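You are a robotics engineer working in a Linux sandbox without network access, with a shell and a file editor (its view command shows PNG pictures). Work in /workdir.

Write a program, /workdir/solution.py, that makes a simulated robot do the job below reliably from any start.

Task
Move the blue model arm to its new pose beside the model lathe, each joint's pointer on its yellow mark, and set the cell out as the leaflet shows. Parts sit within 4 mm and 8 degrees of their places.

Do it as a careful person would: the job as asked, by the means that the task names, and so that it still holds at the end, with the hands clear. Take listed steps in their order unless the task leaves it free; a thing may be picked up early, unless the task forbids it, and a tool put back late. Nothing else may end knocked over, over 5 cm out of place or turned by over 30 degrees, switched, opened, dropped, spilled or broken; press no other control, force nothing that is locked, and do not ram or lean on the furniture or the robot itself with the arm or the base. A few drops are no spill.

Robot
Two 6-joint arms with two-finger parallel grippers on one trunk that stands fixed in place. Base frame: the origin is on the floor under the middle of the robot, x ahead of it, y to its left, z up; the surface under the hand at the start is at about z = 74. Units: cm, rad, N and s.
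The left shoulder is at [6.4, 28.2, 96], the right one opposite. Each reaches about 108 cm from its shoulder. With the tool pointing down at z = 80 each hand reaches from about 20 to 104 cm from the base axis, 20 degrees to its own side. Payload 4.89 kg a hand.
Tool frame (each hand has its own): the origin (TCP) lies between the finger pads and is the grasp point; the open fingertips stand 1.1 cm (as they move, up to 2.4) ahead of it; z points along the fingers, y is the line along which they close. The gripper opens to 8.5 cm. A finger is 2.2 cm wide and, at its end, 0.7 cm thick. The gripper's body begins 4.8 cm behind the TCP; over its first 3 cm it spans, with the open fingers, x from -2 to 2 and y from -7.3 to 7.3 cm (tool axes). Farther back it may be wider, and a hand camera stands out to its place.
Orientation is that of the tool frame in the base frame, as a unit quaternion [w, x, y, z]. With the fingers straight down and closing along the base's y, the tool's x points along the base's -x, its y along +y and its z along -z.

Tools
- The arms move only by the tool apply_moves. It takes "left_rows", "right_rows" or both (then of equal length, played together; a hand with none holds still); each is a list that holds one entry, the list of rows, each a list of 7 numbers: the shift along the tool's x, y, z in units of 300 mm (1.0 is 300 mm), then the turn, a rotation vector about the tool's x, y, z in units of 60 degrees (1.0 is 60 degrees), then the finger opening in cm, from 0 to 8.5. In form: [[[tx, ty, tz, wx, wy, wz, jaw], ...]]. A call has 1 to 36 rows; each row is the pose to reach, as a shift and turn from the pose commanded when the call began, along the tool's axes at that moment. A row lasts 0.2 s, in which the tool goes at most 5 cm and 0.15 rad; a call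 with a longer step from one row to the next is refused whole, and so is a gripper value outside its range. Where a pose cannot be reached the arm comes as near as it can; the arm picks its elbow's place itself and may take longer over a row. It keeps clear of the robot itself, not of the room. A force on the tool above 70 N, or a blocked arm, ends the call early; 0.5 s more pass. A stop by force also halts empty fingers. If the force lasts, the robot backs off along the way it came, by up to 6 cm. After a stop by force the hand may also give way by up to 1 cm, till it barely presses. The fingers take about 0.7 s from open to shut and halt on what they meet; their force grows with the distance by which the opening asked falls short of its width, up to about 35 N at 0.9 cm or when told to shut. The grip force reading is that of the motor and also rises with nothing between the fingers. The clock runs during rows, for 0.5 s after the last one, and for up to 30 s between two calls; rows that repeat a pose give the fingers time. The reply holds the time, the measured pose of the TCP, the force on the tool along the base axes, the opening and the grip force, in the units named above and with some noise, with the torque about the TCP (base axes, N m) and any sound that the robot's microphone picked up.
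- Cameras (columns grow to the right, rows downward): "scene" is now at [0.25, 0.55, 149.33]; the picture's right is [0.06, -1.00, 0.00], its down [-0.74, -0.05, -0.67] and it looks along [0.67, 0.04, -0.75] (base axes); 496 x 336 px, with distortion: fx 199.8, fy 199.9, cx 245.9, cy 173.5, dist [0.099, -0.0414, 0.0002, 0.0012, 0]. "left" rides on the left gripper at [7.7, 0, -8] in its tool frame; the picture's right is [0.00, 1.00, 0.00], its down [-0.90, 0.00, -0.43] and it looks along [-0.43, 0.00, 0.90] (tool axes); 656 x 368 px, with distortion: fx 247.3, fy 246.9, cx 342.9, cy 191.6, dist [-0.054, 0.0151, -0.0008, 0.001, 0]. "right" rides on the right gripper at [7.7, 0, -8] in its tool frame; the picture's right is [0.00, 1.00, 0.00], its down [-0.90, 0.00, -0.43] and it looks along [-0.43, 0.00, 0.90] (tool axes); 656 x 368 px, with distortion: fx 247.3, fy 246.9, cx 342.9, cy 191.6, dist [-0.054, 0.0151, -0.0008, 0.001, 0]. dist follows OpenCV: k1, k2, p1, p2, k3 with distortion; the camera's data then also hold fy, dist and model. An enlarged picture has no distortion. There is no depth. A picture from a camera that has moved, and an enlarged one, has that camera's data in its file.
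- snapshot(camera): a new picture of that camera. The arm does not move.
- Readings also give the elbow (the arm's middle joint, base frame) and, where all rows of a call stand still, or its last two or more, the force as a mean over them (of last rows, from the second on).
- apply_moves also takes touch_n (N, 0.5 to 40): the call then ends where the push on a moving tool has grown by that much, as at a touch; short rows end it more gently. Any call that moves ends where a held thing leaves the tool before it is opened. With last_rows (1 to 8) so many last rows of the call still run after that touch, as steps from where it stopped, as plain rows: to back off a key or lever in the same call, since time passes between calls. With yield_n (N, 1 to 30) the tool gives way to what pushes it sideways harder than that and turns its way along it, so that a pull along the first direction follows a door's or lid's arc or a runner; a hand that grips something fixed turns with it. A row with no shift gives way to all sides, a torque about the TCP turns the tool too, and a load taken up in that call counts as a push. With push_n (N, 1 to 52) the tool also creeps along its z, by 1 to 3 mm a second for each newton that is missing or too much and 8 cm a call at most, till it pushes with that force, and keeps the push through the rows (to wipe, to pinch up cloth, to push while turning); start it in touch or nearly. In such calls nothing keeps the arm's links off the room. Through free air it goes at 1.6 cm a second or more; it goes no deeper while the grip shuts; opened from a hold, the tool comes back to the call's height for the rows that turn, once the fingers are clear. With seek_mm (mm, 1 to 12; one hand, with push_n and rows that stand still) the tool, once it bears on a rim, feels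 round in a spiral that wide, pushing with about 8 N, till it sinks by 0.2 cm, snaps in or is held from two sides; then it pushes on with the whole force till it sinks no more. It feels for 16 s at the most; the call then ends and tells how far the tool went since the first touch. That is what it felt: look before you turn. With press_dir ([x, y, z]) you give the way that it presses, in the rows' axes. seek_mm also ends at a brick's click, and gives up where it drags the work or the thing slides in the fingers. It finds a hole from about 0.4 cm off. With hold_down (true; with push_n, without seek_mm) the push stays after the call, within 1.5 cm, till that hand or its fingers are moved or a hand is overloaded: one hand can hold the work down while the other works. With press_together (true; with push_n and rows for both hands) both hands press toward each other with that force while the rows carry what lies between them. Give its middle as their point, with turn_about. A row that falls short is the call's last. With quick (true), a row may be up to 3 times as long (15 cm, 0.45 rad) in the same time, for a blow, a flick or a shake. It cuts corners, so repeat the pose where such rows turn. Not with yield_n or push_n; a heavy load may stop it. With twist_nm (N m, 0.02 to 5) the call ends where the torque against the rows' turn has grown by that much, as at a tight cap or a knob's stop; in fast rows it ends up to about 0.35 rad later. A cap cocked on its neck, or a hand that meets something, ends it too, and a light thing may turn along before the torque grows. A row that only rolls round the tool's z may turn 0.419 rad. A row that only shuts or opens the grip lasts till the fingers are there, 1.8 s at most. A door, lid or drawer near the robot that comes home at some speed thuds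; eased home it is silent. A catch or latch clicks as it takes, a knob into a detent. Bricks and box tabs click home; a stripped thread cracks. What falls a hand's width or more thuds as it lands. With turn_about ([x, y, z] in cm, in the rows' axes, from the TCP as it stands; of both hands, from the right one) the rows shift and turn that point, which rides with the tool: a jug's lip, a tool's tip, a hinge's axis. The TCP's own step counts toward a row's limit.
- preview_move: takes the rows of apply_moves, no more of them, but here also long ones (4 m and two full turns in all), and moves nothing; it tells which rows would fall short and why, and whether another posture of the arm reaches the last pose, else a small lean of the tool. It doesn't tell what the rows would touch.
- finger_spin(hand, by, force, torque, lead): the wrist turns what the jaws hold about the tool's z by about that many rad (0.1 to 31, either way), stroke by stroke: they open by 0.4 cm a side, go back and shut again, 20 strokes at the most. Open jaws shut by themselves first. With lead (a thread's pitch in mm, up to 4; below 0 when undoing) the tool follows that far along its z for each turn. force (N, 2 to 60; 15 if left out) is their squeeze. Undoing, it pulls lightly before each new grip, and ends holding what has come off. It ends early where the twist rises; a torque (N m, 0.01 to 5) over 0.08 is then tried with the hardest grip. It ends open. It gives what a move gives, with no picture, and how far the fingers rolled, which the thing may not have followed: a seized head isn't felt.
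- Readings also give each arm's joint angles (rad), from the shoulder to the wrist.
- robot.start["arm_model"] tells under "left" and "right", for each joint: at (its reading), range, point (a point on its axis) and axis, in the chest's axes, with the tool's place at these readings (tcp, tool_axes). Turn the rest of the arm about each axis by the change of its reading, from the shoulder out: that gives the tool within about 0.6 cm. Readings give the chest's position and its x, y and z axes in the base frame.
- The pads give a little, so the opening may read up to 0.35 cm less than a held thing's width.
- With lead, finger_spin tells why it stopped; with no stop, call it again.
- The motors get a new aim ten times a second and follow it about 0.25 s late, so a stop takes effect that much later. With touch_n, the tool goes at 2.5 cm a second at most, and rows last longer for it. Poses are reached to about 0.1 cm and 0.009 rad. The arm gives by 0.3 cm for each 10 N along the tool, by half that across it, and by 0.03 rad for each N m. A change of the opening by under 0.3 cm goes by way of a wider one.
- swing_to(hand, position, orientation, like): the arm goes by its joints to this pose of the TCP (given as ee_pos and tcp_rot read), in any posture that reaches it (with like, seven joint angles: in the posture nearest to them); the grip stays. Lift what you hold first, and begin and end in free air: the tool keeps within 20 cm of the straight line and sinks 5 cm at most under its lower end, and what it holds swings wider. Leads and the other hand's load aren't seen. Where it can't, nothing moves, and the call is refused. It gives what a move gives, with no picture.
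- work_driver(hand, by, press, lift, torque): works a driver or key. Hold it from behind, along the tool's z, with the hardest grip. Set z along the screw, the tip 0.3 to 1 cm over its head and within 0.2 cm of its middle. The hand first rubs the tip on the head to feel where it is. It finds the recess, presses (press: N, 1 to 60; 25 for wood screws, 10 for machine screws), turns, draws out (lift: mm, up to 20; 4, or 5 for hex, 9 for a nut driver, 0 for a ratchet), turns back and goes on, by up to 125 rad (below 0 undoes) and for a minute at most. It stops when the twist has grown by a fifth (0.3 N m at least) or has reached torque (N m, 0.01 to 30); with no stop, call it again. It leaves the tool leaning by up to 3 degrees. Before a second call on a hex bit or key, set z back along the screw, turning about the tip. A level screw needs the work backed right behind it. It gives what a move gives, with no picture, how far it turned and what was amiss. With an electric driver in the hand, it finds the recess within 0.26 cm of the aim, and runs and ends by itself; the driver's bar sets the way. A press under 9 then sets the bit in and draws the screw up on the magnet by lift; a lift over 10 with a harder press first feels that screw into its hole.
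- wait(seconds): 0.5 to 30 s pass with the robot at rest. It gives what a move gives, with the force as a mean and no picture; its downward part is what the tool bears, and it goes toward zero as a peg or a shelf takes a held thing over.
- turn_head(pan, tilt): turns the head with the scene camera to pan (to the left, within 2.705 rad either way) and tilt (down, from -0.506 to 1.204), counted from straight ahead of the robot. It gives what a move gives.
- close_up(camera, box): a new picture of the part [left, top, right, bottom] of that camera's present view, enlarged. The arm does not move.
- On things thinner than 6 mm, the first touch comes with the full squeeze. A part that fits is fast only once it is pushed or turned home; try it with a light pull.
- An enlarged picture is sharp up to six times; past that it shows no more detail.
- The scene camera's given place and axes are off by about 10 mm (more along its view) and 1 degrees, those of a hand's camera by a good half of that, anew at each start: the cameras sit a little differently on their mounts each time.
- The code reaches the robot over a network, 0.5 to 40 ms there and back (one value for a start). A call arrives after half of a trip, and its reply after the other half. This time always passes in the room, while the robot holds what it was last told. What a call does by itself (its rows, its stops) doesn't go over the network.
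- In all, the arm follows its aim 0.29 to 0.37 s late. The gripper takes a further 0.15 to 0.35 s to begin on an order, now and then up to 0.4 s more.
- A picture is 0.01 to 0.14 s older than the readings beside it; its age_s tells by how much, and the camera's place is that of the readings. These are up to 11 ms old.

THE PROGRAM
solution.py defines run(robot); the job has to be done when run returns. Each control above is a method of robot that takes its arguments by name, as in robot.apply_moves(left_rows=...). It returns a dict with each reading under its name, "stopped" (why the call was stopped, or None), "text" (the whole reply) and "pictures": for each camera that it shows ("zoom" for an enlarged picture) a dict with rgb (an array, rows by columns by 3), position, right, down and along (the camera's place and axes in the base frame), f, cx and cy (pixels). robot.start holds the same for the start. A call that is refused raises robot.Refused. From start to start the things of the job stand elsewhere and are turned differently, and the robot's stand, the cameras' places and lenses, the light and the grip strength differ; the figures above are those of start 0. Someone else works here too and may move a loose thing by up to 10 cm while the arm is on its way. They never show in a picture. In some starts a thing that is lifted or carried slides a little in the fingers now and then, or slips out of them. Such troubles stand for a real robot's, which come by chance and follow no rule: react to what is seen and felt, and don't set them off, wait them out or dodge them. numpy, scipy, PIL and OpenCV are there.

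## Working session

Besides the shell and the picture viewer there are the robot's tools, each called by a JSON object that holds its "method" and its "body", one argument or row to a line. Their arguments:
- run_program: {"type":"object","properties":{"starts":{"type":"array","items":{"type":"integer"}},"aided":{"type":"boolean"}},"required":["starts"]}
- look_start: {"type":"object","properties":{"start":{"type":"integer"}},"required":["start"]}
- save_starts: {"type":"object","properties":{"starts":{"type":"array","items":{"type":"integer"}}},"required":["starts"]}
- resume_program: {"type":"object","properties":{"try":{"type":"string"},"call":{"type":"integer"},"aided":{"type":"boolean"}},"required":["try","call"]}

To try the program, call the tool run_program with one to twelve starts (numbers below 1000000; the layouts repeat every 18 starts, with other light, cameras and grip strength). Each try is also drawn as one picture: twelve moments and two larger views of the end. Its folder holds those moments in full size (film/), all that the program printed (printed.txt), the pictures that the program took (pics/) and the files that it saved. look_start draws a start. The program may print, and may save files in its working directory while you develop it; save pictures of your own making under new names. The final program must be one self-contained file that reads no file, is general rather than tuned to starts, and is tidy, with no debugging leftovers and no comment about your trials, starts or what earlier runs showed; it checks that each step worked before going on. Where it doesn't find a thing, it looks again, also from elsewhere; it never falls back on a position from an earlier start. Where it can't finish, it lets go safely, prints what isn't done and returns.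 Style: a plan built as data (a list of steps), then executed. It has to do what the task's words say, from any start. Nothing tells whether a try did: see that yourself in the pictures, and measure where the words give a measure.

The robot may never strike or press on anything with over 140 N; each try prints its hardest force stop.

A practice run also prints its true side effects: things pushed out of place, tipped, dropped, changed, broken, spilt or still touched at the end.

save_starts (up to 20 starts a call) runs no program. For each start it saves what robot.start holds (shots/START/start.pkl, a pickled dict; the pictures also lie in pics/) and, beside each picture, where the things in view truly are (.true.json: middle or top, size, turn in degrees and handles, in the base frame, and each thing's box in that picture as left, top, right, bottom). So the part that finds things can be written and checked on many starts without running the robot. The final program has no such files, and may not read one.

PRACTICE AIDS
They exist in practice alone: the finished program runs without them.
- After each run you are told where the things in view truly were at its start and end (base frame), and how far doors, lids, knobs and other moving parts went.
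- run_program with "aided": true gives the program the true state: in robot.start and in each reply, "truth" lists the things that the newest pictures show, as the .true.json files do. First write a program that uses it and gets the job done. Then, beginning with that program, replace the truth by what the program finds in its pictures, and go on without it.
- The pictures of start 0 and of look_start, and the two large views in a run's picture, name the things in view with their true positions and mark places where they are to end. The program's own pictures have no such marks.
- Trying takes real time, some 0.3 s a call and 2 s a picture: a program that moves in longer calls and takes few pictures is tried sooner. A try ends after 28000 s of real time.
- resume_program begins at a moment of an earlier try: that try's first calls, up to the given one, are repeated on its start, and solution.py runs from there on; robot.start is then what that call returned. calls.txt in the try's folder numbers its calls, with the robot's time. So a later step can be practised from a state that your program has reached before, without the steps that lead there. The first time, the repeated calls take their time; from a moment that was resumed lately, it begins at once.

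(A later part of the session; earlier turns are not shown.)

```bash
cd /workdir; cat dev/p9*.py
```

```text
# ---------------------------------------------------------------- gripping and carrying

@dataclass(eq=False)
class Carry:
    name: str
    hand: Hand
    grasp: Grasp
    goal: np.ndarray
    cost: float


def back_off(thing, grasp, tool=None):
    """The pose from which the open hand slides along its fingers to a grasp, and can rise clear of the thing."""
    tool = thing.tool(grasp) if tool is None else tool
    balls = gripper_balls(grasp.opening)
    rising = (carry(tool, balls[:, :3]) + grid([0], [0], range(0, 20, 2))[:, None]).reshape(-1, 3)
    for distance in range(3, 20):
        if thing.body.clearance(rising - distance * tool[:3, 2], np.resize(balls[:, 3], len(rising)), ROOMY).min() > 2:
            break
    return tool @ shift(z=-distance)


def access(cell, hand, thing, grasp, others):
    """How much room the open hand has as it slides to a grasp."""
    tool = thing.tool(grasp)
    if ease(hand.side, tool[None])[0] < 4:
        return -np.inf
    tools = stations(straight(hand.side, back_off(thing, grasp), tool))
    far = [other for other in others if other.model is not LATHE]
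    return cell.clearance(hand, tools, grasp.opening, far, near=[thing, cell.fixed[0]]).min()


def room_for(thing, others):
    skin = thing.skin(1.0)
    return min(other.body.clearance(skin, np.zeros(len(skin)), 10).min() for other in others)


def lifted(cell, thing, tool):
    """The tool pose at which a thing is held clear of what it stands on, and of the pegs there."""
    pegged = thing.pose[2, 3] > BOARD_HEIGHT + 2 or room_for(thing, [cell.pegs]) < 0.5
    return shift(z=SKIM + PEG_HEIGHT * pegged) @ tool


def best_carry(cell, name, thing, goals, others):
    """The roomiest and lowest way in which one hand takes a thing to one of the goals, or None."""
    ends = [replace(thing, pose=goal) for goal in goals]
    ends = [end for end in ends
            if room_for(end, [one for one in others if one.body.high[2] > end.pose[2, 3] + PEG_HEIGHT + 0.2]) > TIGHT]
    options = []
    for hand, grasp in itertools.product(cell.hands, thing.model.grasps if ends else ()):
        first = access(cell, hand, thing, grasp, others)
        for end in ends if first > TIGHT else ():
            room = min(first, access(cell, hand, end, grasp, others))
            if room > TIGHT:
                tools = np.array([thing.tool(grasp), end.tool(grasp)])
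                merit = room + grasp.merit + min(20, *ease(hand.side, tools)) / 20 - 0.4 * cell.tried[hand, grasp]
                length = norm(np.diff(coordinates(hand.side, tools), axis=0)[0] * STRIDE)
                options.append((length / 25 - merit, merit, hand, grasp, end))
    best = None
    for least, merit, hand, grasp, end in sorted(options, key=lambda option: option[0])[:6]:
        if best and best.cost < least + 1.5:
            break
        start, goal = (lifted(cell, one, one.tool(grasp)) for one in (thing, end))
        cost = cell.route(hand, start, goal, grasp.width, others, carry(inverse(thing.tool(grasp)), thing.skin(1.5)))[1]
        if cost / 50 - merit < (best.cost if best else np.inf) and all(
                cell.route(hand, hand.rest, back_off(one, grasp), grasp.opening, others + [one])[0] for one in (thing, end)):
            best = Carry(name, hand, grasp, end.pose, cost / 50 - merit)
    return best


def resting_places(cell, thing, others, toward):
    """Poses in which a thing can stand free of everything, those that make the shortest way to a point first."""
    spots = np.vstack([cell.spots([PARKED[0], -1], [PARKED[1], -2]),
                       cell.spots([-45, -37, -29, 29, 37, 45], range(-14, 20, 8))])
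    detours = norm(spots - thing.pose[:3, 3]) + norm(spots - toward)
    for spot in spots[np.argsort(detours)]:
        for yaw in sorted(range(0, 360 // thing.model.same, 90), key=lambda yaw: abs(wrap(yaw))):
            there = replace(thing, pose=shift(*spot) @ turn("z", heading(cell.board) + yaw))
            if room_for(there, others) > 3 and room_for(there, [cell.pegs]) > 1.5:
                yield there


def next_carry(cell, name, place):
    """The next carry toward a part's place: straight there, a part that is in the way, or to the other hand."""
    thing, others = cell.parts[name], cell.standing(name)
    goals = [cell.board @ shift(*place) @ way for way in same_ways(thing.model)]
    direct = best_carry(cell, name, thing, goals, others)
    if direct:
        return direct
    for blocker in cell.parts.keys() - cell.seated.keys() - {name}:
        rest = cell.standing(name, blocker)
        if best_carry(cell, name, thing, goals, rest):
            moved = cell.parts[blocker]
            for there in itertools.islice(resting_places(cell, moved, rest + [thing], moved.pose[:3, 3]), 30):
                aside = best_carry(cell, blocker, moved, [there.pose], rest + [thing])
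                if aside and best_carry(cell, name, thing, goals, rest + [there]):
                    return aside
    for there in itertools.islice(resting_places(cell, thing, others, goals[0][:3, 3]), 40):
        first = best_carry(cell, name, thing, [there.pose], others)
        if first and best_carry(cell, name, there, goals, others):
            return first
    return None


def grip(cell, hand, name, grasp, slack):
    """Close the hand on a part, looking on the way and before closing that it is still there."""
    def glance(limit):
        before = cell.parts[name]
        seen = track(cell, hand, name, before, slack)
        if not seen:
            lose(cell, name, f"the hand's camera does not show the {name} where it was")
        cell.parts[name] = seen
        distance, angle = apart(before.tool(grasp), seen.tool(grasp))
        if distance > limit or angle > 10 * limit:
            cell.doubtful.add(name)
            raise Trouble(f"the {name} stands {distance:.1f} cm and {angle:.0f} degrees from where it was seen")

    hand.set_fingers(grasp.opening)
    if not cell.travel(hand, back_off(cell.parts[name], grasp)):
        raise Trouble(f"the {hand.side} hand has no way to the {name}")
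    glance(1.0)
    hand.way_out = back_off(cell.parts[name], grasp)
    hand.go(hand.way_out)
    hand.go(cell.parts[name].tool(grasp), touch_n=12)
    glance(0.5)
    hand.set_fingers(0.0)
    hand.grasp, hand.holds = grasp, name
    if abs(hand.gap - grasp.width) > 0.45:
        lose(cell, name, f"the fingers closed to {hand.gap:.1f} cm on the {name}, which is {grasp.width} cm wide")


def release(cell, hand):
    """Open the fingers and draw them back, clear of what they held."""
    part, grasp = cell.parts[hand.holds], hand.grasp
    hand.way_out = back_off(part, grasp, hand.aim)
    hand.holds = hand.load = None
    hand.set_fingers(grasp.opening)
    hand.go(hand.way_out)
    hand.way_out = None


def follow_load(cell, hand):
    """See how the part lies in the fingers now; it can only have slid along their pads."""
    name = hand.holds
    across = np.abs(hand.load[1, :3])
    held = replace(cell.parts[name], pose=hand.pose @ hand.load)
    cell.parts[name] = held
    seen = abs(hand.gap - hand.grasp.width) < 0.45 and track(
        cell, hand, name, held, [*(0.05 + 0.5 * (1 - across)), *(0.4 + 6 * across)])
    if not seen:
        lose(cell, name, f"the {name} is no longer in the fingers as it was; they are {hand.gap:.1f} cm apart")
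    cell.parts[name], hand.load = seen, inverse(hand.pose) @ seen.pose


def set_down(cell, hand, goal):
    """Lower the part to its goal, and feel for the pegs if it comes to rest short of it."""
    tool = goal @ inverse(hand.load)
    hand.go(shift(z=hand.aim[2, 3] - tool[2, 3]) @ tool)
    hand.glide(straight(hand.side, hand.aim, shift(z=-0.3) @ tool), GENTLE, touch_n=8)
    if hand.pose[2, 3] - tool[2, 3] > 0.3:
        down = (hand.aim[:3, :3].T @ [0, 0, -1]).tolist()
        hand.send([hand.aim] * 5, push_n=10, seek_mm=4, press_dir=down)
    cell.parts[hand.holds] = replace(cell.parts[hand.holds], pose=hand.pose @ hand.load)


def perform(cell, job):
    name, hand = job.name, job.hand
    cell.park(cell.other(hand))
    level = lean(cell.parts[name].pose) < 1
    grip(cell, hand, name, job.grasp, [0.5, 0.5, 0, 0, 0, 3] if level else [0.5, 0.5, 0.2, 2, 2, 3])
    cell.parts[name] = track(cell, hand, name, cell.parts[name], [0.3, 0.3, 0, 0, 0, 3]) or cell.parts[name]
    hand.load, hand.way_out = inverse(hand.pose) @ cell.parts[name].pose, None
    hand.go(lifted(cell.parts[name], hand.aim))
    follow_load(cell, hand)
    others = cell.standing(name)
    end = replace(cell.parts[name], pose=job.goal)
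    corners = cell.route(hand, hand.aim, lifted(end, job.goal @ inverse(hand.load)), hand.gap, others,
                         carry(inverse(hand.pose), cell.parts[name].skin(1.5)))
    if not corners:
        raise Trouble(f"there is no clear way for the {name} as it lies in the fingers")
    hand.go(*corners, pace=CARRYING)
    follow_load(cell, hand)
    set_down(cell, hand, job.goal)
    release(cell, hand)
    examine(cell, hand, name)


def set_out(cell, model, place):
    """Make one carry toward getting a part of this kind onto its pegs."""
    review(cell)
    names = [name for name in PARTS if PARTS[name] is model and name not in cell.seated]
    for name in sorted(names, key=lambda name: apart(cell.parts[name].pose, cell.board @ shift(*place))[0]):
        if name in cell.doubtful:
            examine(cell, cell.nearer(cell.parts[name].pose[:3, 3]), name)
            cell.park(*cell.hands)
        job = next_carry(cell, name, place)
        if job:
            return perform(cell, job)
    raise Trouble(f"neither hand has a clear way to take the {model.name} to its place")


def let_go(cell):
    """Put down what is held, and bring both hands clear."""
    for hand in sorted(cell.hands, key=lambda hand: hand.grasp in BASE_GRASPS):
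        if hand.load is not None:
            name = hand.holds
            if hand.gap > 0.3:
                hand.glide(straight(hand.side, hand.aim, shift(z=BOARD_HEIGHT - 1.7 - (hand.aim @ hand.load)[2, 3])
                                    @ hand.aim), GENTLE, touch_n=6)
            cell.parts[name] = replace(cell.parts[name], pose=hand.pose @ hand.load)
            cell.missing.add(name)
        if hand.holds:
            release(cell, hand)
        elif hand.way_out is not None:
            hand.go(hand.way_out)
            hand.way_out = None


# ---------------------------------------------------------------- the model arm's joints

ON_MARK = 4.0       # how many degrees a pointer may stand off its mark


def read_marks(cell):
    """Read where the yellow mark stands on each of the arm's dials."""
    hand = cell.hands[1]
    cell.park(cell.other(hand))
    arm, others = cell.parts["arm"], cell.standing("arm")
    for azimuth, elevation in ((0, 25), (-90, 55), (180, 60), (90, 55), (-130, 60), (130, 60), (25, 35), (-25, 35)):
        view = len(cell.marks) < len(JOINTS) and cell.look(hand, arm.skin(2), azimuth, elevation, 28)
        if view:
            seen = fit(arm, [view], others, [0.2, 0.2, 0.1, 0, 0, 0, 1, 2, 2, 4], [0.4, 0.25, 0.15])[0]
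            for joint in set(range(len(JOINTS))) - cell.marks.keys():
                dial = cell.shoot(cell.cameras[hand], dial_ring(seen, joint, range(0, 360, 30)))
                mark = read_dial(seen, joint, dial, others) if dial else None
                cell.marks.update({} if mark is None else {joint: mark})
    if len(cell.marks) < len(JOINTS):
        raise Trouble("not every dial shows its yellow mark")


def steady_base(cell):
    """Hold the arm's base with one hand, so that it stays on its pegs; the other hand is returned."""
    for hand in cell.hands:
        if hand.holds:
            return cell.other(hand)
    hand = cell.hands[0]
    cell.park(cell.other(hand))
    rooms = [access(cell, hand, cell.parts["arm"], grasp, cell.standing("arm", "plinth")) for grasp in BASE_GRASPS]
    room, grasp = max(zip(rooms, BASE_GRASPS), key=lambda option: option[0] + option[1].merit * (option[0] > TIGHT))
    if room < TIGHT:
        raise Trouble("the hand has no room to hold the arm's base")
    grip(cell, hand, "arm", grasp, [0.2, 0.2, 0.1])
    return cell.other(hand)


def between(path, pitch):
    """Joint angles all along a path, at most pitch apart."""
    return np.vstack([np.linspace(one, other, 2 + int(np.abs(other - one).max() / pitch))
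                      for one, other in zip(path, path[1:])])


def joint_path(cell, goal):
    """Joint angles that take the arm to a goal clear of everything, with its shoulder raised if need be."""
    arm, others = cell.parts["arm"], cell.standing("arm", "plinth")
    paths = [[arm.angles, goal]]
    for lift, short in itertools.product((30, 45), (10, 7, 0)):
        early = goal - [short * np.sign(goal[0] - arm.angles[0]), 0, 0, 0]
        paths.append([arm.angles, np.r_[arm.angles[0], goal[1] - lift, goal[2:]], early - [0, lift, 0, 0], early, goal])
    wanted = min(0.9, room_for(arm, others) - 0.1)
    for path in paths:
        if all(room_for(replace(arm, angles=angles), others) > wanted for angles in between(path, 5)):
            return path
    return None


def best_lead(cell, hand, grasps, path):
    """The roomiest of the grasps by which a hand can lead the arm along a path, or None."""
    others = cell.standing("arm")
    arms = [replace(cell.parts["arm"], angles=angles) for angles in between(path, 8)]
    options = []
    for grasp in grasps:
        tools = np.array([arm.tool(grasp) for arm in arms])
        room = min(access(cell, hand, arms[0], grasp, others), access(cell, hand, arms[-1], grasp, others),
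                   cell.clearance(hand, tools, grasp.width, others).min())
        if room > TIGHT:
            options.append((room + grasp.merit, grasp))
    return max(options, key=lambda option: option[0])[1] if options else None


def turn_joints(cell, joints):
    """Make one stroke toward getting these joints onto their marks, and measure what it did."""
    hand = steady_base(cell)
    angles, marks = cell.parts["arm"].angles, np.array([cell.marks[joint] for joint in range(len(JOINTS))])
    wrist = joints == [3]
    led = np.isin(range(len(JOINTS)), joints)
    path = joint_path(cell, np.where(led, marks, angles)) or joint_path(cell, np.r_[marks[:3], angles[3]])
    if not path:
        raise Trouble("the arm cannot get to its marks without touching something")
    grasp = best_lead(cell, hand, HAND_GRASPS if wrist else FOREARM_GRASPS, path)
    while not grasp and len(path) == 2 and np.abs(path[1] - path[0]).max() > 20:
        path[1] = (path[0] + path[1]) / 2
        grasp = best_lead(cell, hand, HAND_GRASPS if wrist else FOREARM_GRASPS, path)
    if not grasp:
        raise Trouble("the hand has no room to move the arm")
    grip(cell, hand, "arm", grasp, [0.15, 0.15, 0.1, 0, 0, 0, 1, 1, 1, 3])
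    lead(cell, hand, path[1:], np.array([0, 0, 0, 1]) if wrist else np.array([1, 1, 1, 0]))
    release(cell, hand)
    examine(cell, hand, "arm")


def lead(cell, hand, path, free):
    """Move the gripped link so that the free joints go through the angles of a path."""
    arm, link = cell.parts["arm"], hand.grasp.link
    on_link = inverse(arm.links[link]) @ hand.aim
    for corner in path:
        start, step = cell.parts["arm"].angles, free * (corner - cell.parts["arm"].angles)

        def way(parts):
            return np.array([arm.pose @ arm_links(start + part * step)[link] @ on_link for part in parts])

        reached = hand.glide(way, GENTLE, touch_n=40)
        parts = np.linspace(0, 1, 50)
        part = 1 if reached else parts[np.argmin([sum(apart(pose, hand.pose)) for pose in way(parts)])]
        cell.parts["arm"] = replace(arm, angles=start + part * step)
        if not reached:
            cell.doubtful.add("arm")
            raise Trouble(f"the arm's joints would not go on; the hand felt {norm(hand.force):.0f} N")


def on_marks(cell, joints):
    return all(abs(cell.parts["arm"].angles[joint] - cell.marks[joint]) < ON_MARK for joint in joints)


def free_base(cell):
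    let_go(cell)
    cell.park(cell.hands[0])
    examine(cell, cell.hands[1], "arm")


def check_all(cell):
    """Look at every part once more, and leave the hands at rest."""
    for name in PARTS:
        hand = cell.nearer(cell.parts[name].pose[:3, 3])
        cell.park(cell.other(hand))
        examine(cell, hand, name)
    cell.park(*cell.hands)
    cell.checked = True


# ---------------------------------------------------------------- the plan

@dataclass(eq=False)
class Step:
    aim: str
    done: callable      # tells from what has been seen whether the aim is reached
    act: callable       # one go at it
    goes: int = 6


def seating(aim, model, index=0):
    place = model.places[index]
    return Step(aim, lambda cell: place in cell.seated.values(), lambda cell: set_out(cell, model, place), 8)


def turning(aim, *joints):
    return Step(aim, lambda cell: on_marks(cell, joints), lambda cell: turn_joints(cell, list(joints)), 8)


PLAN = [
    Step("find the board", lambda cell: cell.calibrated, survey, 3),
    Step("find the parts", lambda cell: not cell.missing, find_missing, 12),
    seating("set the plinth on its pegs", PLINTH),
    seating("set the arm on the plinth", ARM),
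    Step("read the yellow marks", lambda cell: len(cell.marks) == len(JOINTS), read_marks, 3),
    turning("turn the shoulder and the elbow to their marks", 1, 2),
    turning("turn the wrist to its mark", 3),
    turning("swing the arm to the lathe", 0, 1, 2),
    Step("let go of the arm", lambda cell: not any(hand.holds for hand in cell.hands), free_base),
    seating("set the station on its pegs", STATION),
    seating("set the drill on its pegs", DRILL),
    seating("set the magazine on its pegs", MAGAZINE),
    seating("set the right fence on its pegs", FENCE, 0),
    seating("set the left fence on its pegs", FENCE, 1),
    Step("look the cell over", lambda cell: cell.checked, check_all, 3),
]


def run(robot):
    cell = Cell(robot)
    goes = dict.fromkeys(PLAN, 0)
    while step := next((step for step in PLAN if not step.done(cell)), None):
        if goes[step] == step.goes:
            print("Not done:", "; ".join(later.aim for later in PLAN[PLAN.index(step):]))
            break
        goes[step] += 1
        try:
            step.act(cell)
        except Trouble as trouble:
            print(f"{step.aim}: {trouble}")
            let_go(cell)
    else:
        print("The cell is set out.")
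    let_go(cell)
    cell.park(*cell.hands)
```

```bash
cd /workdir; cat dev/p1*.py dev/p2*.py dev/p3*.py
```

```text
"""Set out the model cell as its leaflet shows.

Lengths are in cm, angles in degrees, and poses are 4 x 4 matrices.  A part's
own frame has its origin under the middle of its foot and its front toward -y.
"""
import itertools
from collections import Counter
from dataclasses import dataclass, field, replace
from functools import cached_property

import cv2
import numpy as np
from scipy.sparse import csr_matrix
from scipy.sparse.csgraph import dijkstra
from scipy.spatial import KDTree
from scipy.spatial.distance import cdist
from scipy.spatial.transform import Rotation


class Trouble(Exception):
    """A step did not work; the message says what was seen or felt."""


# ---------------------------------------------------------------- poses

def shift(x=0.0, y=0.0, z=0.0):
    pose = np.eye(4)
    pose[:3, 3] = x, y, z
    return pose


def turn(axis, degrees):
    i, j = {"x": (1, 2), "y": (2, 0), "z": (0, 1)}[axis]
    c, s = np.cos(np.radians(degrees)), np.sin(np.radians(degrees))
    pose = np.eye(4)
    pose[i, i], pose[i, j], pose[j, i], pose[j, j] = c, -s, s, c
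    return pose


def tool_down(yaw):
    """The tool with its fingers straight down; at yaw 0 its camera is on the -x side."""
    return turn("z", yaw) @ np.diag([-1.0, 1, -1, 1])


def nudge(step):
    """The pose of a shift (three numbers) and a rotation vector (three more)."""
    pose = shift(*step[:3])
    pose[:3, :3] = cv2.Rodrigues(np.radians(np.asarray(step[3:6], float)))[0]
    return pose


def step_of(pose):
    """The reverse of nudge."""
    return np.r_[pose[:3, 3], Rotation.from_matrix(pose[:3, :3]).as_rotvec(degrees=True)]


def inverse(pose):
    back = np.eye(4)
    back[:3, :3] = pose[:3, :3].T
    back[:3, 3] = -pose[:3, :3].T @ pose[:3, 3]
    return back


def carry(pose, points):
    """Points of a frame, or of each of many frames, in the frame that it stands in."""
    return np.asarray(points, float) @ pose[..., :3, :3].swapaxes(-1, -2) + pose[..., None, :3, 3]


def apart(one, other):
    """The distance and the angle between two poses."""
    step = step_of(inverse(one) @ other)
    return norm(step[:3]), norm(step[3:])


def heading(pose):
    return np.degrees(np.arctan2(pose[1, 0], pose[0, 0]))


def lean(pose):
    return np.degrees(np.arccos(np.clip(pose[2, 2], -1, 1)))


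def wrap(degrees):
    return (degrees + 180.0) % 360.0 - 180.0


def norm(vectors):
    return np.sqrt(dot(vectors, vectors))


def dot(one, other):
    return np.einsum("...i,...i", one, other)


def spread(low, high, pitch):
    """The middles of equal pieces, about pitch long, between low and high."""
    count = max(1, int(round(abs(high - low) / pitch)))
    return low + (high - low) * (np.arange(count) + 0.5) / count


def grid(*ticks):
    return np.stack(np.meshgrid(*ticks, indexing="ij"), -1).reshape(-1, len(ticks))


# ---------------------------------------------------------------- solids

@dataclass(eq=False)
class Solid:
    """A box, or a cylinder round its own z, on one link of a thing."""
    colour: str
    pose: np.ndarray
    half: np.ndarray
    round: bool
    link: int = 0
    fine: float = 0.0       # how many pixels a cm a picture needs to show its edges
    taper: tuple = (0, 0)   # by what part a box's x and y shrink from its middle to its top

    def edges(self, eye, pitch):
        """Points on the edges and on the outline seen from eye, and points a little further on."""
        marks = []
        if self.round:
            radius, _, half = self.half
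            for a, z in grid(spread(0, 2 * np.pi, min(pitch / radius, 0.6)), [-half, half]):
                marks.append([radius * np.cos(a), radius * np.sin(a), z, -np.sin(a), np.cos(a), 0])
            x, y, _ = carry(inverse(self.pose), [eye])[0]
            if np.hypot(x, y) > 1.5 * radius:
                sides = np.arctan2(y, x) + np.arccos(radius / np.hypot(x, y)) * np.array([-1, 1])
                for a, z in grid(sides, spread(-half, half, pitch)):
                    marks.append([radius * np.cos(a), radius * np.sin(a), z, 0, 0, 1])
        else:
            for axis in np.flatnonzero(self.half > 0.2):
                along = spread(0.1 - self.half[axis], self.half[axis] - 0.1, pitch)
                sides = [along if i == axis else [-h, h] for i, h in enumerate(self.half)]
                marks += [[*point, *np.eye(3)[axis]] for point in grid(*sides)]
        marks = np.array(marks)
        pairs = np.stack([marks[:, :3], marks[:, :3] + 0.01 * marks[:, 3:]], 1)
        pairs[..., :2] *= 1 - pairs[..., 2:] / self.half[2] * self.taper
        return carry(self.pose, pairs)

    def skin(self, pitch):
        """Points all over the surface."""
        points = grid(*[np.linspace(-h, h, int(np.ceil(2 * h / pitch)) + 1) for h in self.half])
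        points = points[(np.abs(points) >= self.half - 1e-9).any(1)]
        if self.round:
            flat = points[:, :2]
            flat *= (np.abs(flat).max(1) / np.maximum(norm(flat), 1e-9))[:, None]
        return carry(self.pose, points)


def bounds(span):
    """A span is a pair of bounds, or a width about zero."""
    return (-span / 2, span / 2) if np.isscalar(span) else span


def box(colour, xs, ys, zs, frame=np.eye(4), **more):
    low, high = np.array([bounds(xs), bounds(ys), bounds(zs)], float).T
    return Solid(colour, frame @ shift(*(low + high) / 2), (high - low) / 2, False, **more)


def rod(colour, radius, axis, span, at=(0, 0, 0), **more):
    low, high = bounds(span)
    onto = {"x": turn("y", 90), "y": turn("x", -90), "z": np.eye(4)}[axis]
    pose = shift(*at) @ onto @ shift(z=(low + high) / 2)
    return Solid(colour, pose, np.array([radius, radius, (high - low) / 2]), True, **more)


class Body:
    """Solids, each standing where its link does."""

    def __init__(self, solids, links):
        poses = np.array([links[solid.link] @ solid.pose for solid in solids])
        self.back = np.linalg.inv(poses)
        self.half = np.array([solid.half for solid in solids])[:, None]
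        self.round = np.array([solid.round for solid in solids])[:, None]
        self.taper = np.array([solid.taper for solid in solids])[:, None]
        reach = (np.abs(poses[:, :3, :3]) @ self.half.swapaxes(1, 2))[..., 0]
        self.low, self.high = (poses[:, :3, 3] - reach).min(0), (poses[:, :3, 3] + reach).max(0)
        self.middle, self.radius = (self.low + self.high) / 2, norm(self.high - self.low) / 2

    def clearance(self, centres, radii, enough):
        """The distance from each of the balls to the body, up to enough."""
        gaps = np.full(len(centres), float(enough))
        near = norm(centres - np.clip(centres, self.low, self.high)) - radii < enough
        if near.any():
            local = carry(self.back, centres[near])
            out = np.abs(local) - self.half
            out[..., 0] = np.where(self.round, norm(local[..., :2]) - self.half[..., 0], out[..., 0])
            out[..., 1] = np.where(self.round, out[..., 0].clip(max=0), out[..., 1])
            distance = norm(out.clip(min=0)) + out.max(-1).clip(max=0)
            gaps[near] = (distance.min(0) - radii[near]).clip(max=enough)
        return gaps

    def entries(self, eye, points, swell=0.0):
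        """For each solid, the part of the way from eye to each point at which it is met; else inf."""
        origin = carry(self.back, [eye])
        way = carry(self.back, points) - origin + 1e-9
        half = self.half.copy()
        half[..., :2] *= 1 - self.taper
        half = np.maximum(half + swell, 1e-3)
        one, other = (-half - origin) / way, (half - origin) / way
        first, last = np.minimum(one, other), np.maximum(one, other)
        a, b = dot(way[..., :2], way[..., :2]), dot(way[..., :2], origin[..., :2])
        square = b * b - a * (dot(origin[..., :2], origin[..., :2]) - half[..., 0] ** 2)
        root = np.sqrt(square.clip(min=0))
        first = np.maximum(first.max(-1), np.where(self.round, (-b - root) / a, -np.inf))
        last = np.minimum(last.min(-1), np.where(self.round, (-b + root) / a, np.inf))
        return np.where((first < last) & (last > 0), first, np.inf)

    def reached(self, eye, points, swell=0.0):
        """The part of the way from eye to each point at which the body is met; else inf."""
        rays, middle = points - eye, self.middle - eye
        near = dot(middle, middle) - (rays @ middle) ** 2 / dot(rays, rays) < (self.radius + 0.5) ** 2
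        parts = np.full(len(points), np.inf)
        parts[near] = self.entries(eye, points[near], swell).min(0)
        return parts

    def hides(self, eye, points, swell):
        return self.reached(eye, points, swell) < 1


# ---------------------------------------------------------------- the things of the cell

JOINTS = ("turret", "shoulder", "elbow", "wrist")
DETENT = 15.0
FOLDED = (0, -30, 60, 15)   # the joint angles from which a search for the model arm sets out
DIALS = ((2.42, 0, 2.2), (0, 1.54, 1.72), (1.42, 1.33, 0), (1.1, 1.0, 0))    # what each pointer points at, on its link
PEG_HEIGHT = 1.1


def arm_links(angles):
    """The poses of the model arm's five links in the frame of its base."""
    turret = turn("z", angles[0])
    upper = turret @ shift(z=6.0) @ turn("y", angles[1])
    fore = upper @ shift(z=10.5) @ turn("y", angles[2])
    hand = fore @ shift(x=9.5) @ turn("y", angles[3])
    return np.array([np.eye(4), turret, upper, fore, hand])


@dataclass(eq=False)
class Grasp:
    tool: np.ndarray        # the tool's pose on the link
    width: float
    opening: float
    link: int = 0
    merit: float = 0.0      # how many cm of clearance it is worth over the other grasps


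@dataclass(eq=False)
class Sign:
    """A mark that tells how a thing is turned: a point on it, one beside it, and how their tones differ."""
    on: tuple
    beside: tuple
    differs: np.ndarray
    link: int = 0


BRIGHTER, DARKER = np.array([1.1, 1.1, 1.1]), np.array([-2.5, -2.5, -2.5])
REDDER = np.array([3.0, 0, -3.0])


@dataclass(eq=False)
class Model:
    name: str
    solids: list
    foot: tuple = (0, 0)    # its size in x and y
    places: tuple = ()      # where it belongs on the board
    signs: list = field(default_factory=list)
    grasps: list = field(default_factory=list)
    alike: int = 1          # in how many turns about z its outline is much the same
    same: int = 1           # in how many it is quite the same


@dataclass(eq=False, frozen=True)
class Thing:
    model: Model
    pose: np.ndarray
    angles: tuple = FOLDED

    @cached_property
    def links(self):
        return self.pose @ arm_links(self.angles)

    @cached_property
    def body(self):
        return Body(self.model.solids, self.links)

    def skin(self, pitch):
        return np.vstack([carry(self.links[s.link], s.skin(pitch)) for s in self.model.solids])

    def varied(self, step):
        """The thing after a shift (three numbers), a turn (three) and a move of its joints (four)."""
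        return replace(self, pose=self.pose @ nudge(step), angles=self.angles + step[6:10])

    def freedom(self, slack):
        """How far it may be off in each of those ten ways; only the model arm has joints."""
        slack = slack if self.model.solids[-1].link else slack[:6]
        return np.r_[slack, np.zeros(10 - len(slack))]

    def tool(self, grasp):
        return self.links[grasp.link] @ grasp.tool


def top_grasps(height, width, opening, yaws, along=(0,), tilts=(0,), merit=0.0):
    """Grasps from above, also off the middle and leaning about the line of closing."""
    return [Grasp(shift(z=height) @ turn("z", yaw) @ shift(x=x) @ turn("y", tilt) @ tool_down(0),
                  width, opening, merit=merit - abs(x) / 3 - abs(tilt) / 30)
            for yaw in yaws for x in along for tilt in tilts]


def limb_grasps(link, point, tilts, width, opening):
    """Grasps across a link of the model arm; the first of the tilts is the best."""
    return [Grasp(shift(*point) @ turn("y", tilt) @ tool_down(yaw), width, opening, link,
                  merit=-abs(tilt - tilts[0]) / 40)
            for tilt in tilts for yaw in (180, 0)]


PLINTH = Model("plinth", [
    box("dark", 5.6, 5.6, (0, 2.2)),
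    box("dark", 5.6, 5.6, (0.94, 0.96), fine=20),
    rod("grey", 0.4, "z", (2.2, 3.15), (-1.5, 0, 0), fine=20),
    rod("grey", 0.25, "z", (2.2, 3.2), (1.5, 0, 0), fine=20),
], (5.6, 5.6), [(7.5, -8.5, 0)], [Sign((0, -2.52, 2.2), (x, -2.4, 2.2), BRIGHTER) for x in (-1, 1)],
    top_grasps(2.3, 5.6, 7.6, (0, 90, 180, 270), tilts=(0, -15, 15)), alike=4)

ARM = Model("arm", [
    rod("blue", 2.8, "z", (0, 2.2)),
    rod("blue", 1.95, "z", (2.2, 3.2), link=1),
    box("blue", 2.4, 2.65, (3.2, 6), link=1, fine=np.inf),
    rod("blue", 2.1, "y", 3.0, link=2),
    rod("dark", 1.28, "y", 3.6, link=2),
    box("blue", 2.2, 2.0, (0, 10.5), link=2, taper=(0.135, 0)),
    rod("blue", 1.78, "y", 2.6, link=3),
    rod("dark", 0.98, "y", 3.2, link=3),
    box("blue", 1.58, 1.6, (0, 9.5), turn("y", 90), link=3, taper=(0.175, 0)),
    box("light", (-3.6, 0), 1.4, 1.85, link=3),
    rod("blue", 1.4, "y", 1.9, link=4),
    rod("dark", 0.66, "y", 2.5, link=4),
    rod("blue", 0.65, "x", (0, 2.7), link=4),
    rod("dark", 0.78, "x", (2.7, 3.9), link=4),
    rod("grey", 1.08, "x", (3.9, 4.3), link=4),
], (5.6, 5.6), [(7.5, -8.5, 2.2)], [Sign((0, -2.8, 0.85), (x, -2.62, 0.85), REDDER) for x in (-1, 1)],
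    limb_grasps(2, (0, 0, 5.2), (52, 42, 62, -10, -30), 2.0, 4.2)
    + [Grasp(turn("z", yaw) @ shift(0, -0.9, 2.5) @ turn("x", tilt) @ tool_down(270), 5.6, 7.2, merit=-1.0)
       for yaw in range(0, 360, 10) for tilt in (45, 55, 62)])
BASE_GRASPS = [Grasp(turn("z", yaw) @ shift(0, -0.9, 2.1) @ turn("x", tilt) @ tool_down(90), 5.6, 8.0,
                     merit=-abs(yaw + 30) / 20) for yaw, tilt in ((-30, 57), (-42, 56), (-15, 60), (0, 60))]
FOREARM_GRASPS = limb_grasps(3, (6.0, 0, 0.9), (-25, -35, -15, -45, -55), 1.6, 4.0)
HAND_GRASPS = [replace(grasp, tool=grasp.tool @ shift(z=-1))
               for grasp in limb_grasps(4, (3.5, 0, 0), (-20, -5, -35, 10, 25), 2.1, 4.0)]

STATION = Model("station", [
    box("light", 4.8, 6.4, (0, 5.84)),
    box("grey", 5.0, 6.6, (5.84, 6.0)),
    box("grey", 3.8, (-3.22, -3.2), (0.9, 4.2), fine=np.inf),
    box("dark", (-1.16, 0.18), 5.16, (6.0, 6.38)),
    rod("light", 0.88, "z", (6.0, 6.28), (1.3, 1.23, 0)),
    box("yellow", (1.43, 1.7), (-3.1, -1.6), (6.0, 7.8)),
], (4.8, 6.4), [(15, -2.5, 0)], [Sign((x, -2.35, 7.2), (1.3, -0.6, 6.0), REDDER) for x in (1.43, 1.7)],
    top_grasps(5.2, 5.0, 7.0, (90, 270), tilts=(0, -20, 20))
    + top_grasps(5.2, 6.6, 8.5, (0, 180), tilts=(0, -20, 20), merit=-0.5), alike=2)

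DRILL = Model("drill", [
    box("grey", 5.4, 10, (0, 16.5)),
    box("dark", (-2.72, -2.7), 8.6, (7.6, 12.5), fine=np.inf),
    box("light", (-2.72, -2.7), 9.2, (1.3, 5.8), fine=np.inf),
], (5.4, 10), [(16.5, 8.8, 0)],
    [Sign((-0.2, -5, 10.2), (-0.2, -5, 14), REDDER), Sign((-2.72, 0, 11.6), (-2.72, 0, 14.5), DARKER / 2)],
    top_grasps(14.3, 5.4, 7.6, (90, 270), tilts=(0, -15, 15)), alike=2)

MAGAZINE = Model("magazine", [
    box("dark", 4, 4, (0, 1.2)),
    rod("grey", 0.87, "z", (1.2, 5.8)),
    *[rod("grey", 0.18, "z", (1.2, 7), (x, y, 0)) for x in (-0.89, 0.89) for y in (-0.89, 0.89)],
], (4, 4), [(-2, -10.5, 0)],
    [Sign((0, y, 1.2), (x, 1.2 * y, 1.2), DARKER) for y in (-1.25, 1.25) for x in (-0.8, 0.8)],
    top_grasps(5.2, 2.1, 4.4, (0, 90, 180, 270), tilts=(0, -20, 20)), alike=4, same=2)

FENCE = Model("fence", [
    box("yellow", 2.2, 10, (0, 0.95)),
    box("yellow", 0.6, 10, (8.4, 10)),
    box("yellow", 0.6, (-5, -4.44), (0.95, 8.4)),
    box("yellow", 0.6, (4.44, 5), (0.95, 8.4)),
], (2.2, 10), [(20.5, -8, 0), (-19.37, -8, 0)],
    grasps=top_grasps(9.8, 0.6, 3.0, (90, 270), along=(0, -2, 2), tilts=(0, -20, 20)), alike=2, same=2)

PARTS = {"drill": DRILL, "arm": ARM, "first fence": FENCE, "second fence": FENCE,      # the biggest first
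         "station": STATION, "plinth": PLINTH, "magazine": MAGAZINE}
FLAT_ON_BOARD = (PLINTH, STATION, DRILL, MAGAZINE, FENCE)

# What is fixed stands in the board's frame, whose origin is the middle of its top.
BOARD = Model("board", [box("board", 44, 30, (-1.2, 0))])
BOARD_HEIGHT = 75.2
PARKED, PARKED_RADIUS = (-10.5, -8), 3.03
TALLEST = 19.0
TABLE = Model("table", [box("table", 130, (-22, 50), (-4, -1.2))])
PEGS = Model("pegs", [box("grey", 0.8, 0.75 * model.foot[1], (0, PEG_HEIGHT), shift(*place))
                      for model in FLAT_ON_BOARD for place in model.places])
LATHE = Model("lathe", [
    box("light", (-19, 10), (5.4, 14.6), (0, 6.8)),
    box("light", (-19, -8.6), (5.3, 14.6), (6.8, 14.3)),
    box("light", (0.5, 10), (5.3, 14.6), (6.8, 14.3)),
    box("grey", (-8.6, 0.5), (8.5, 14.8), (6.8, 14.2)),
])
LEAFLET = Model("leaflet", [
    box("table", 46, (20, 44), (-1.2, 9.8)),
    box("light", 42, (0, 1), (0, 33), shift(0, 22, 9.8) @ turn("x", -36)),
])
```

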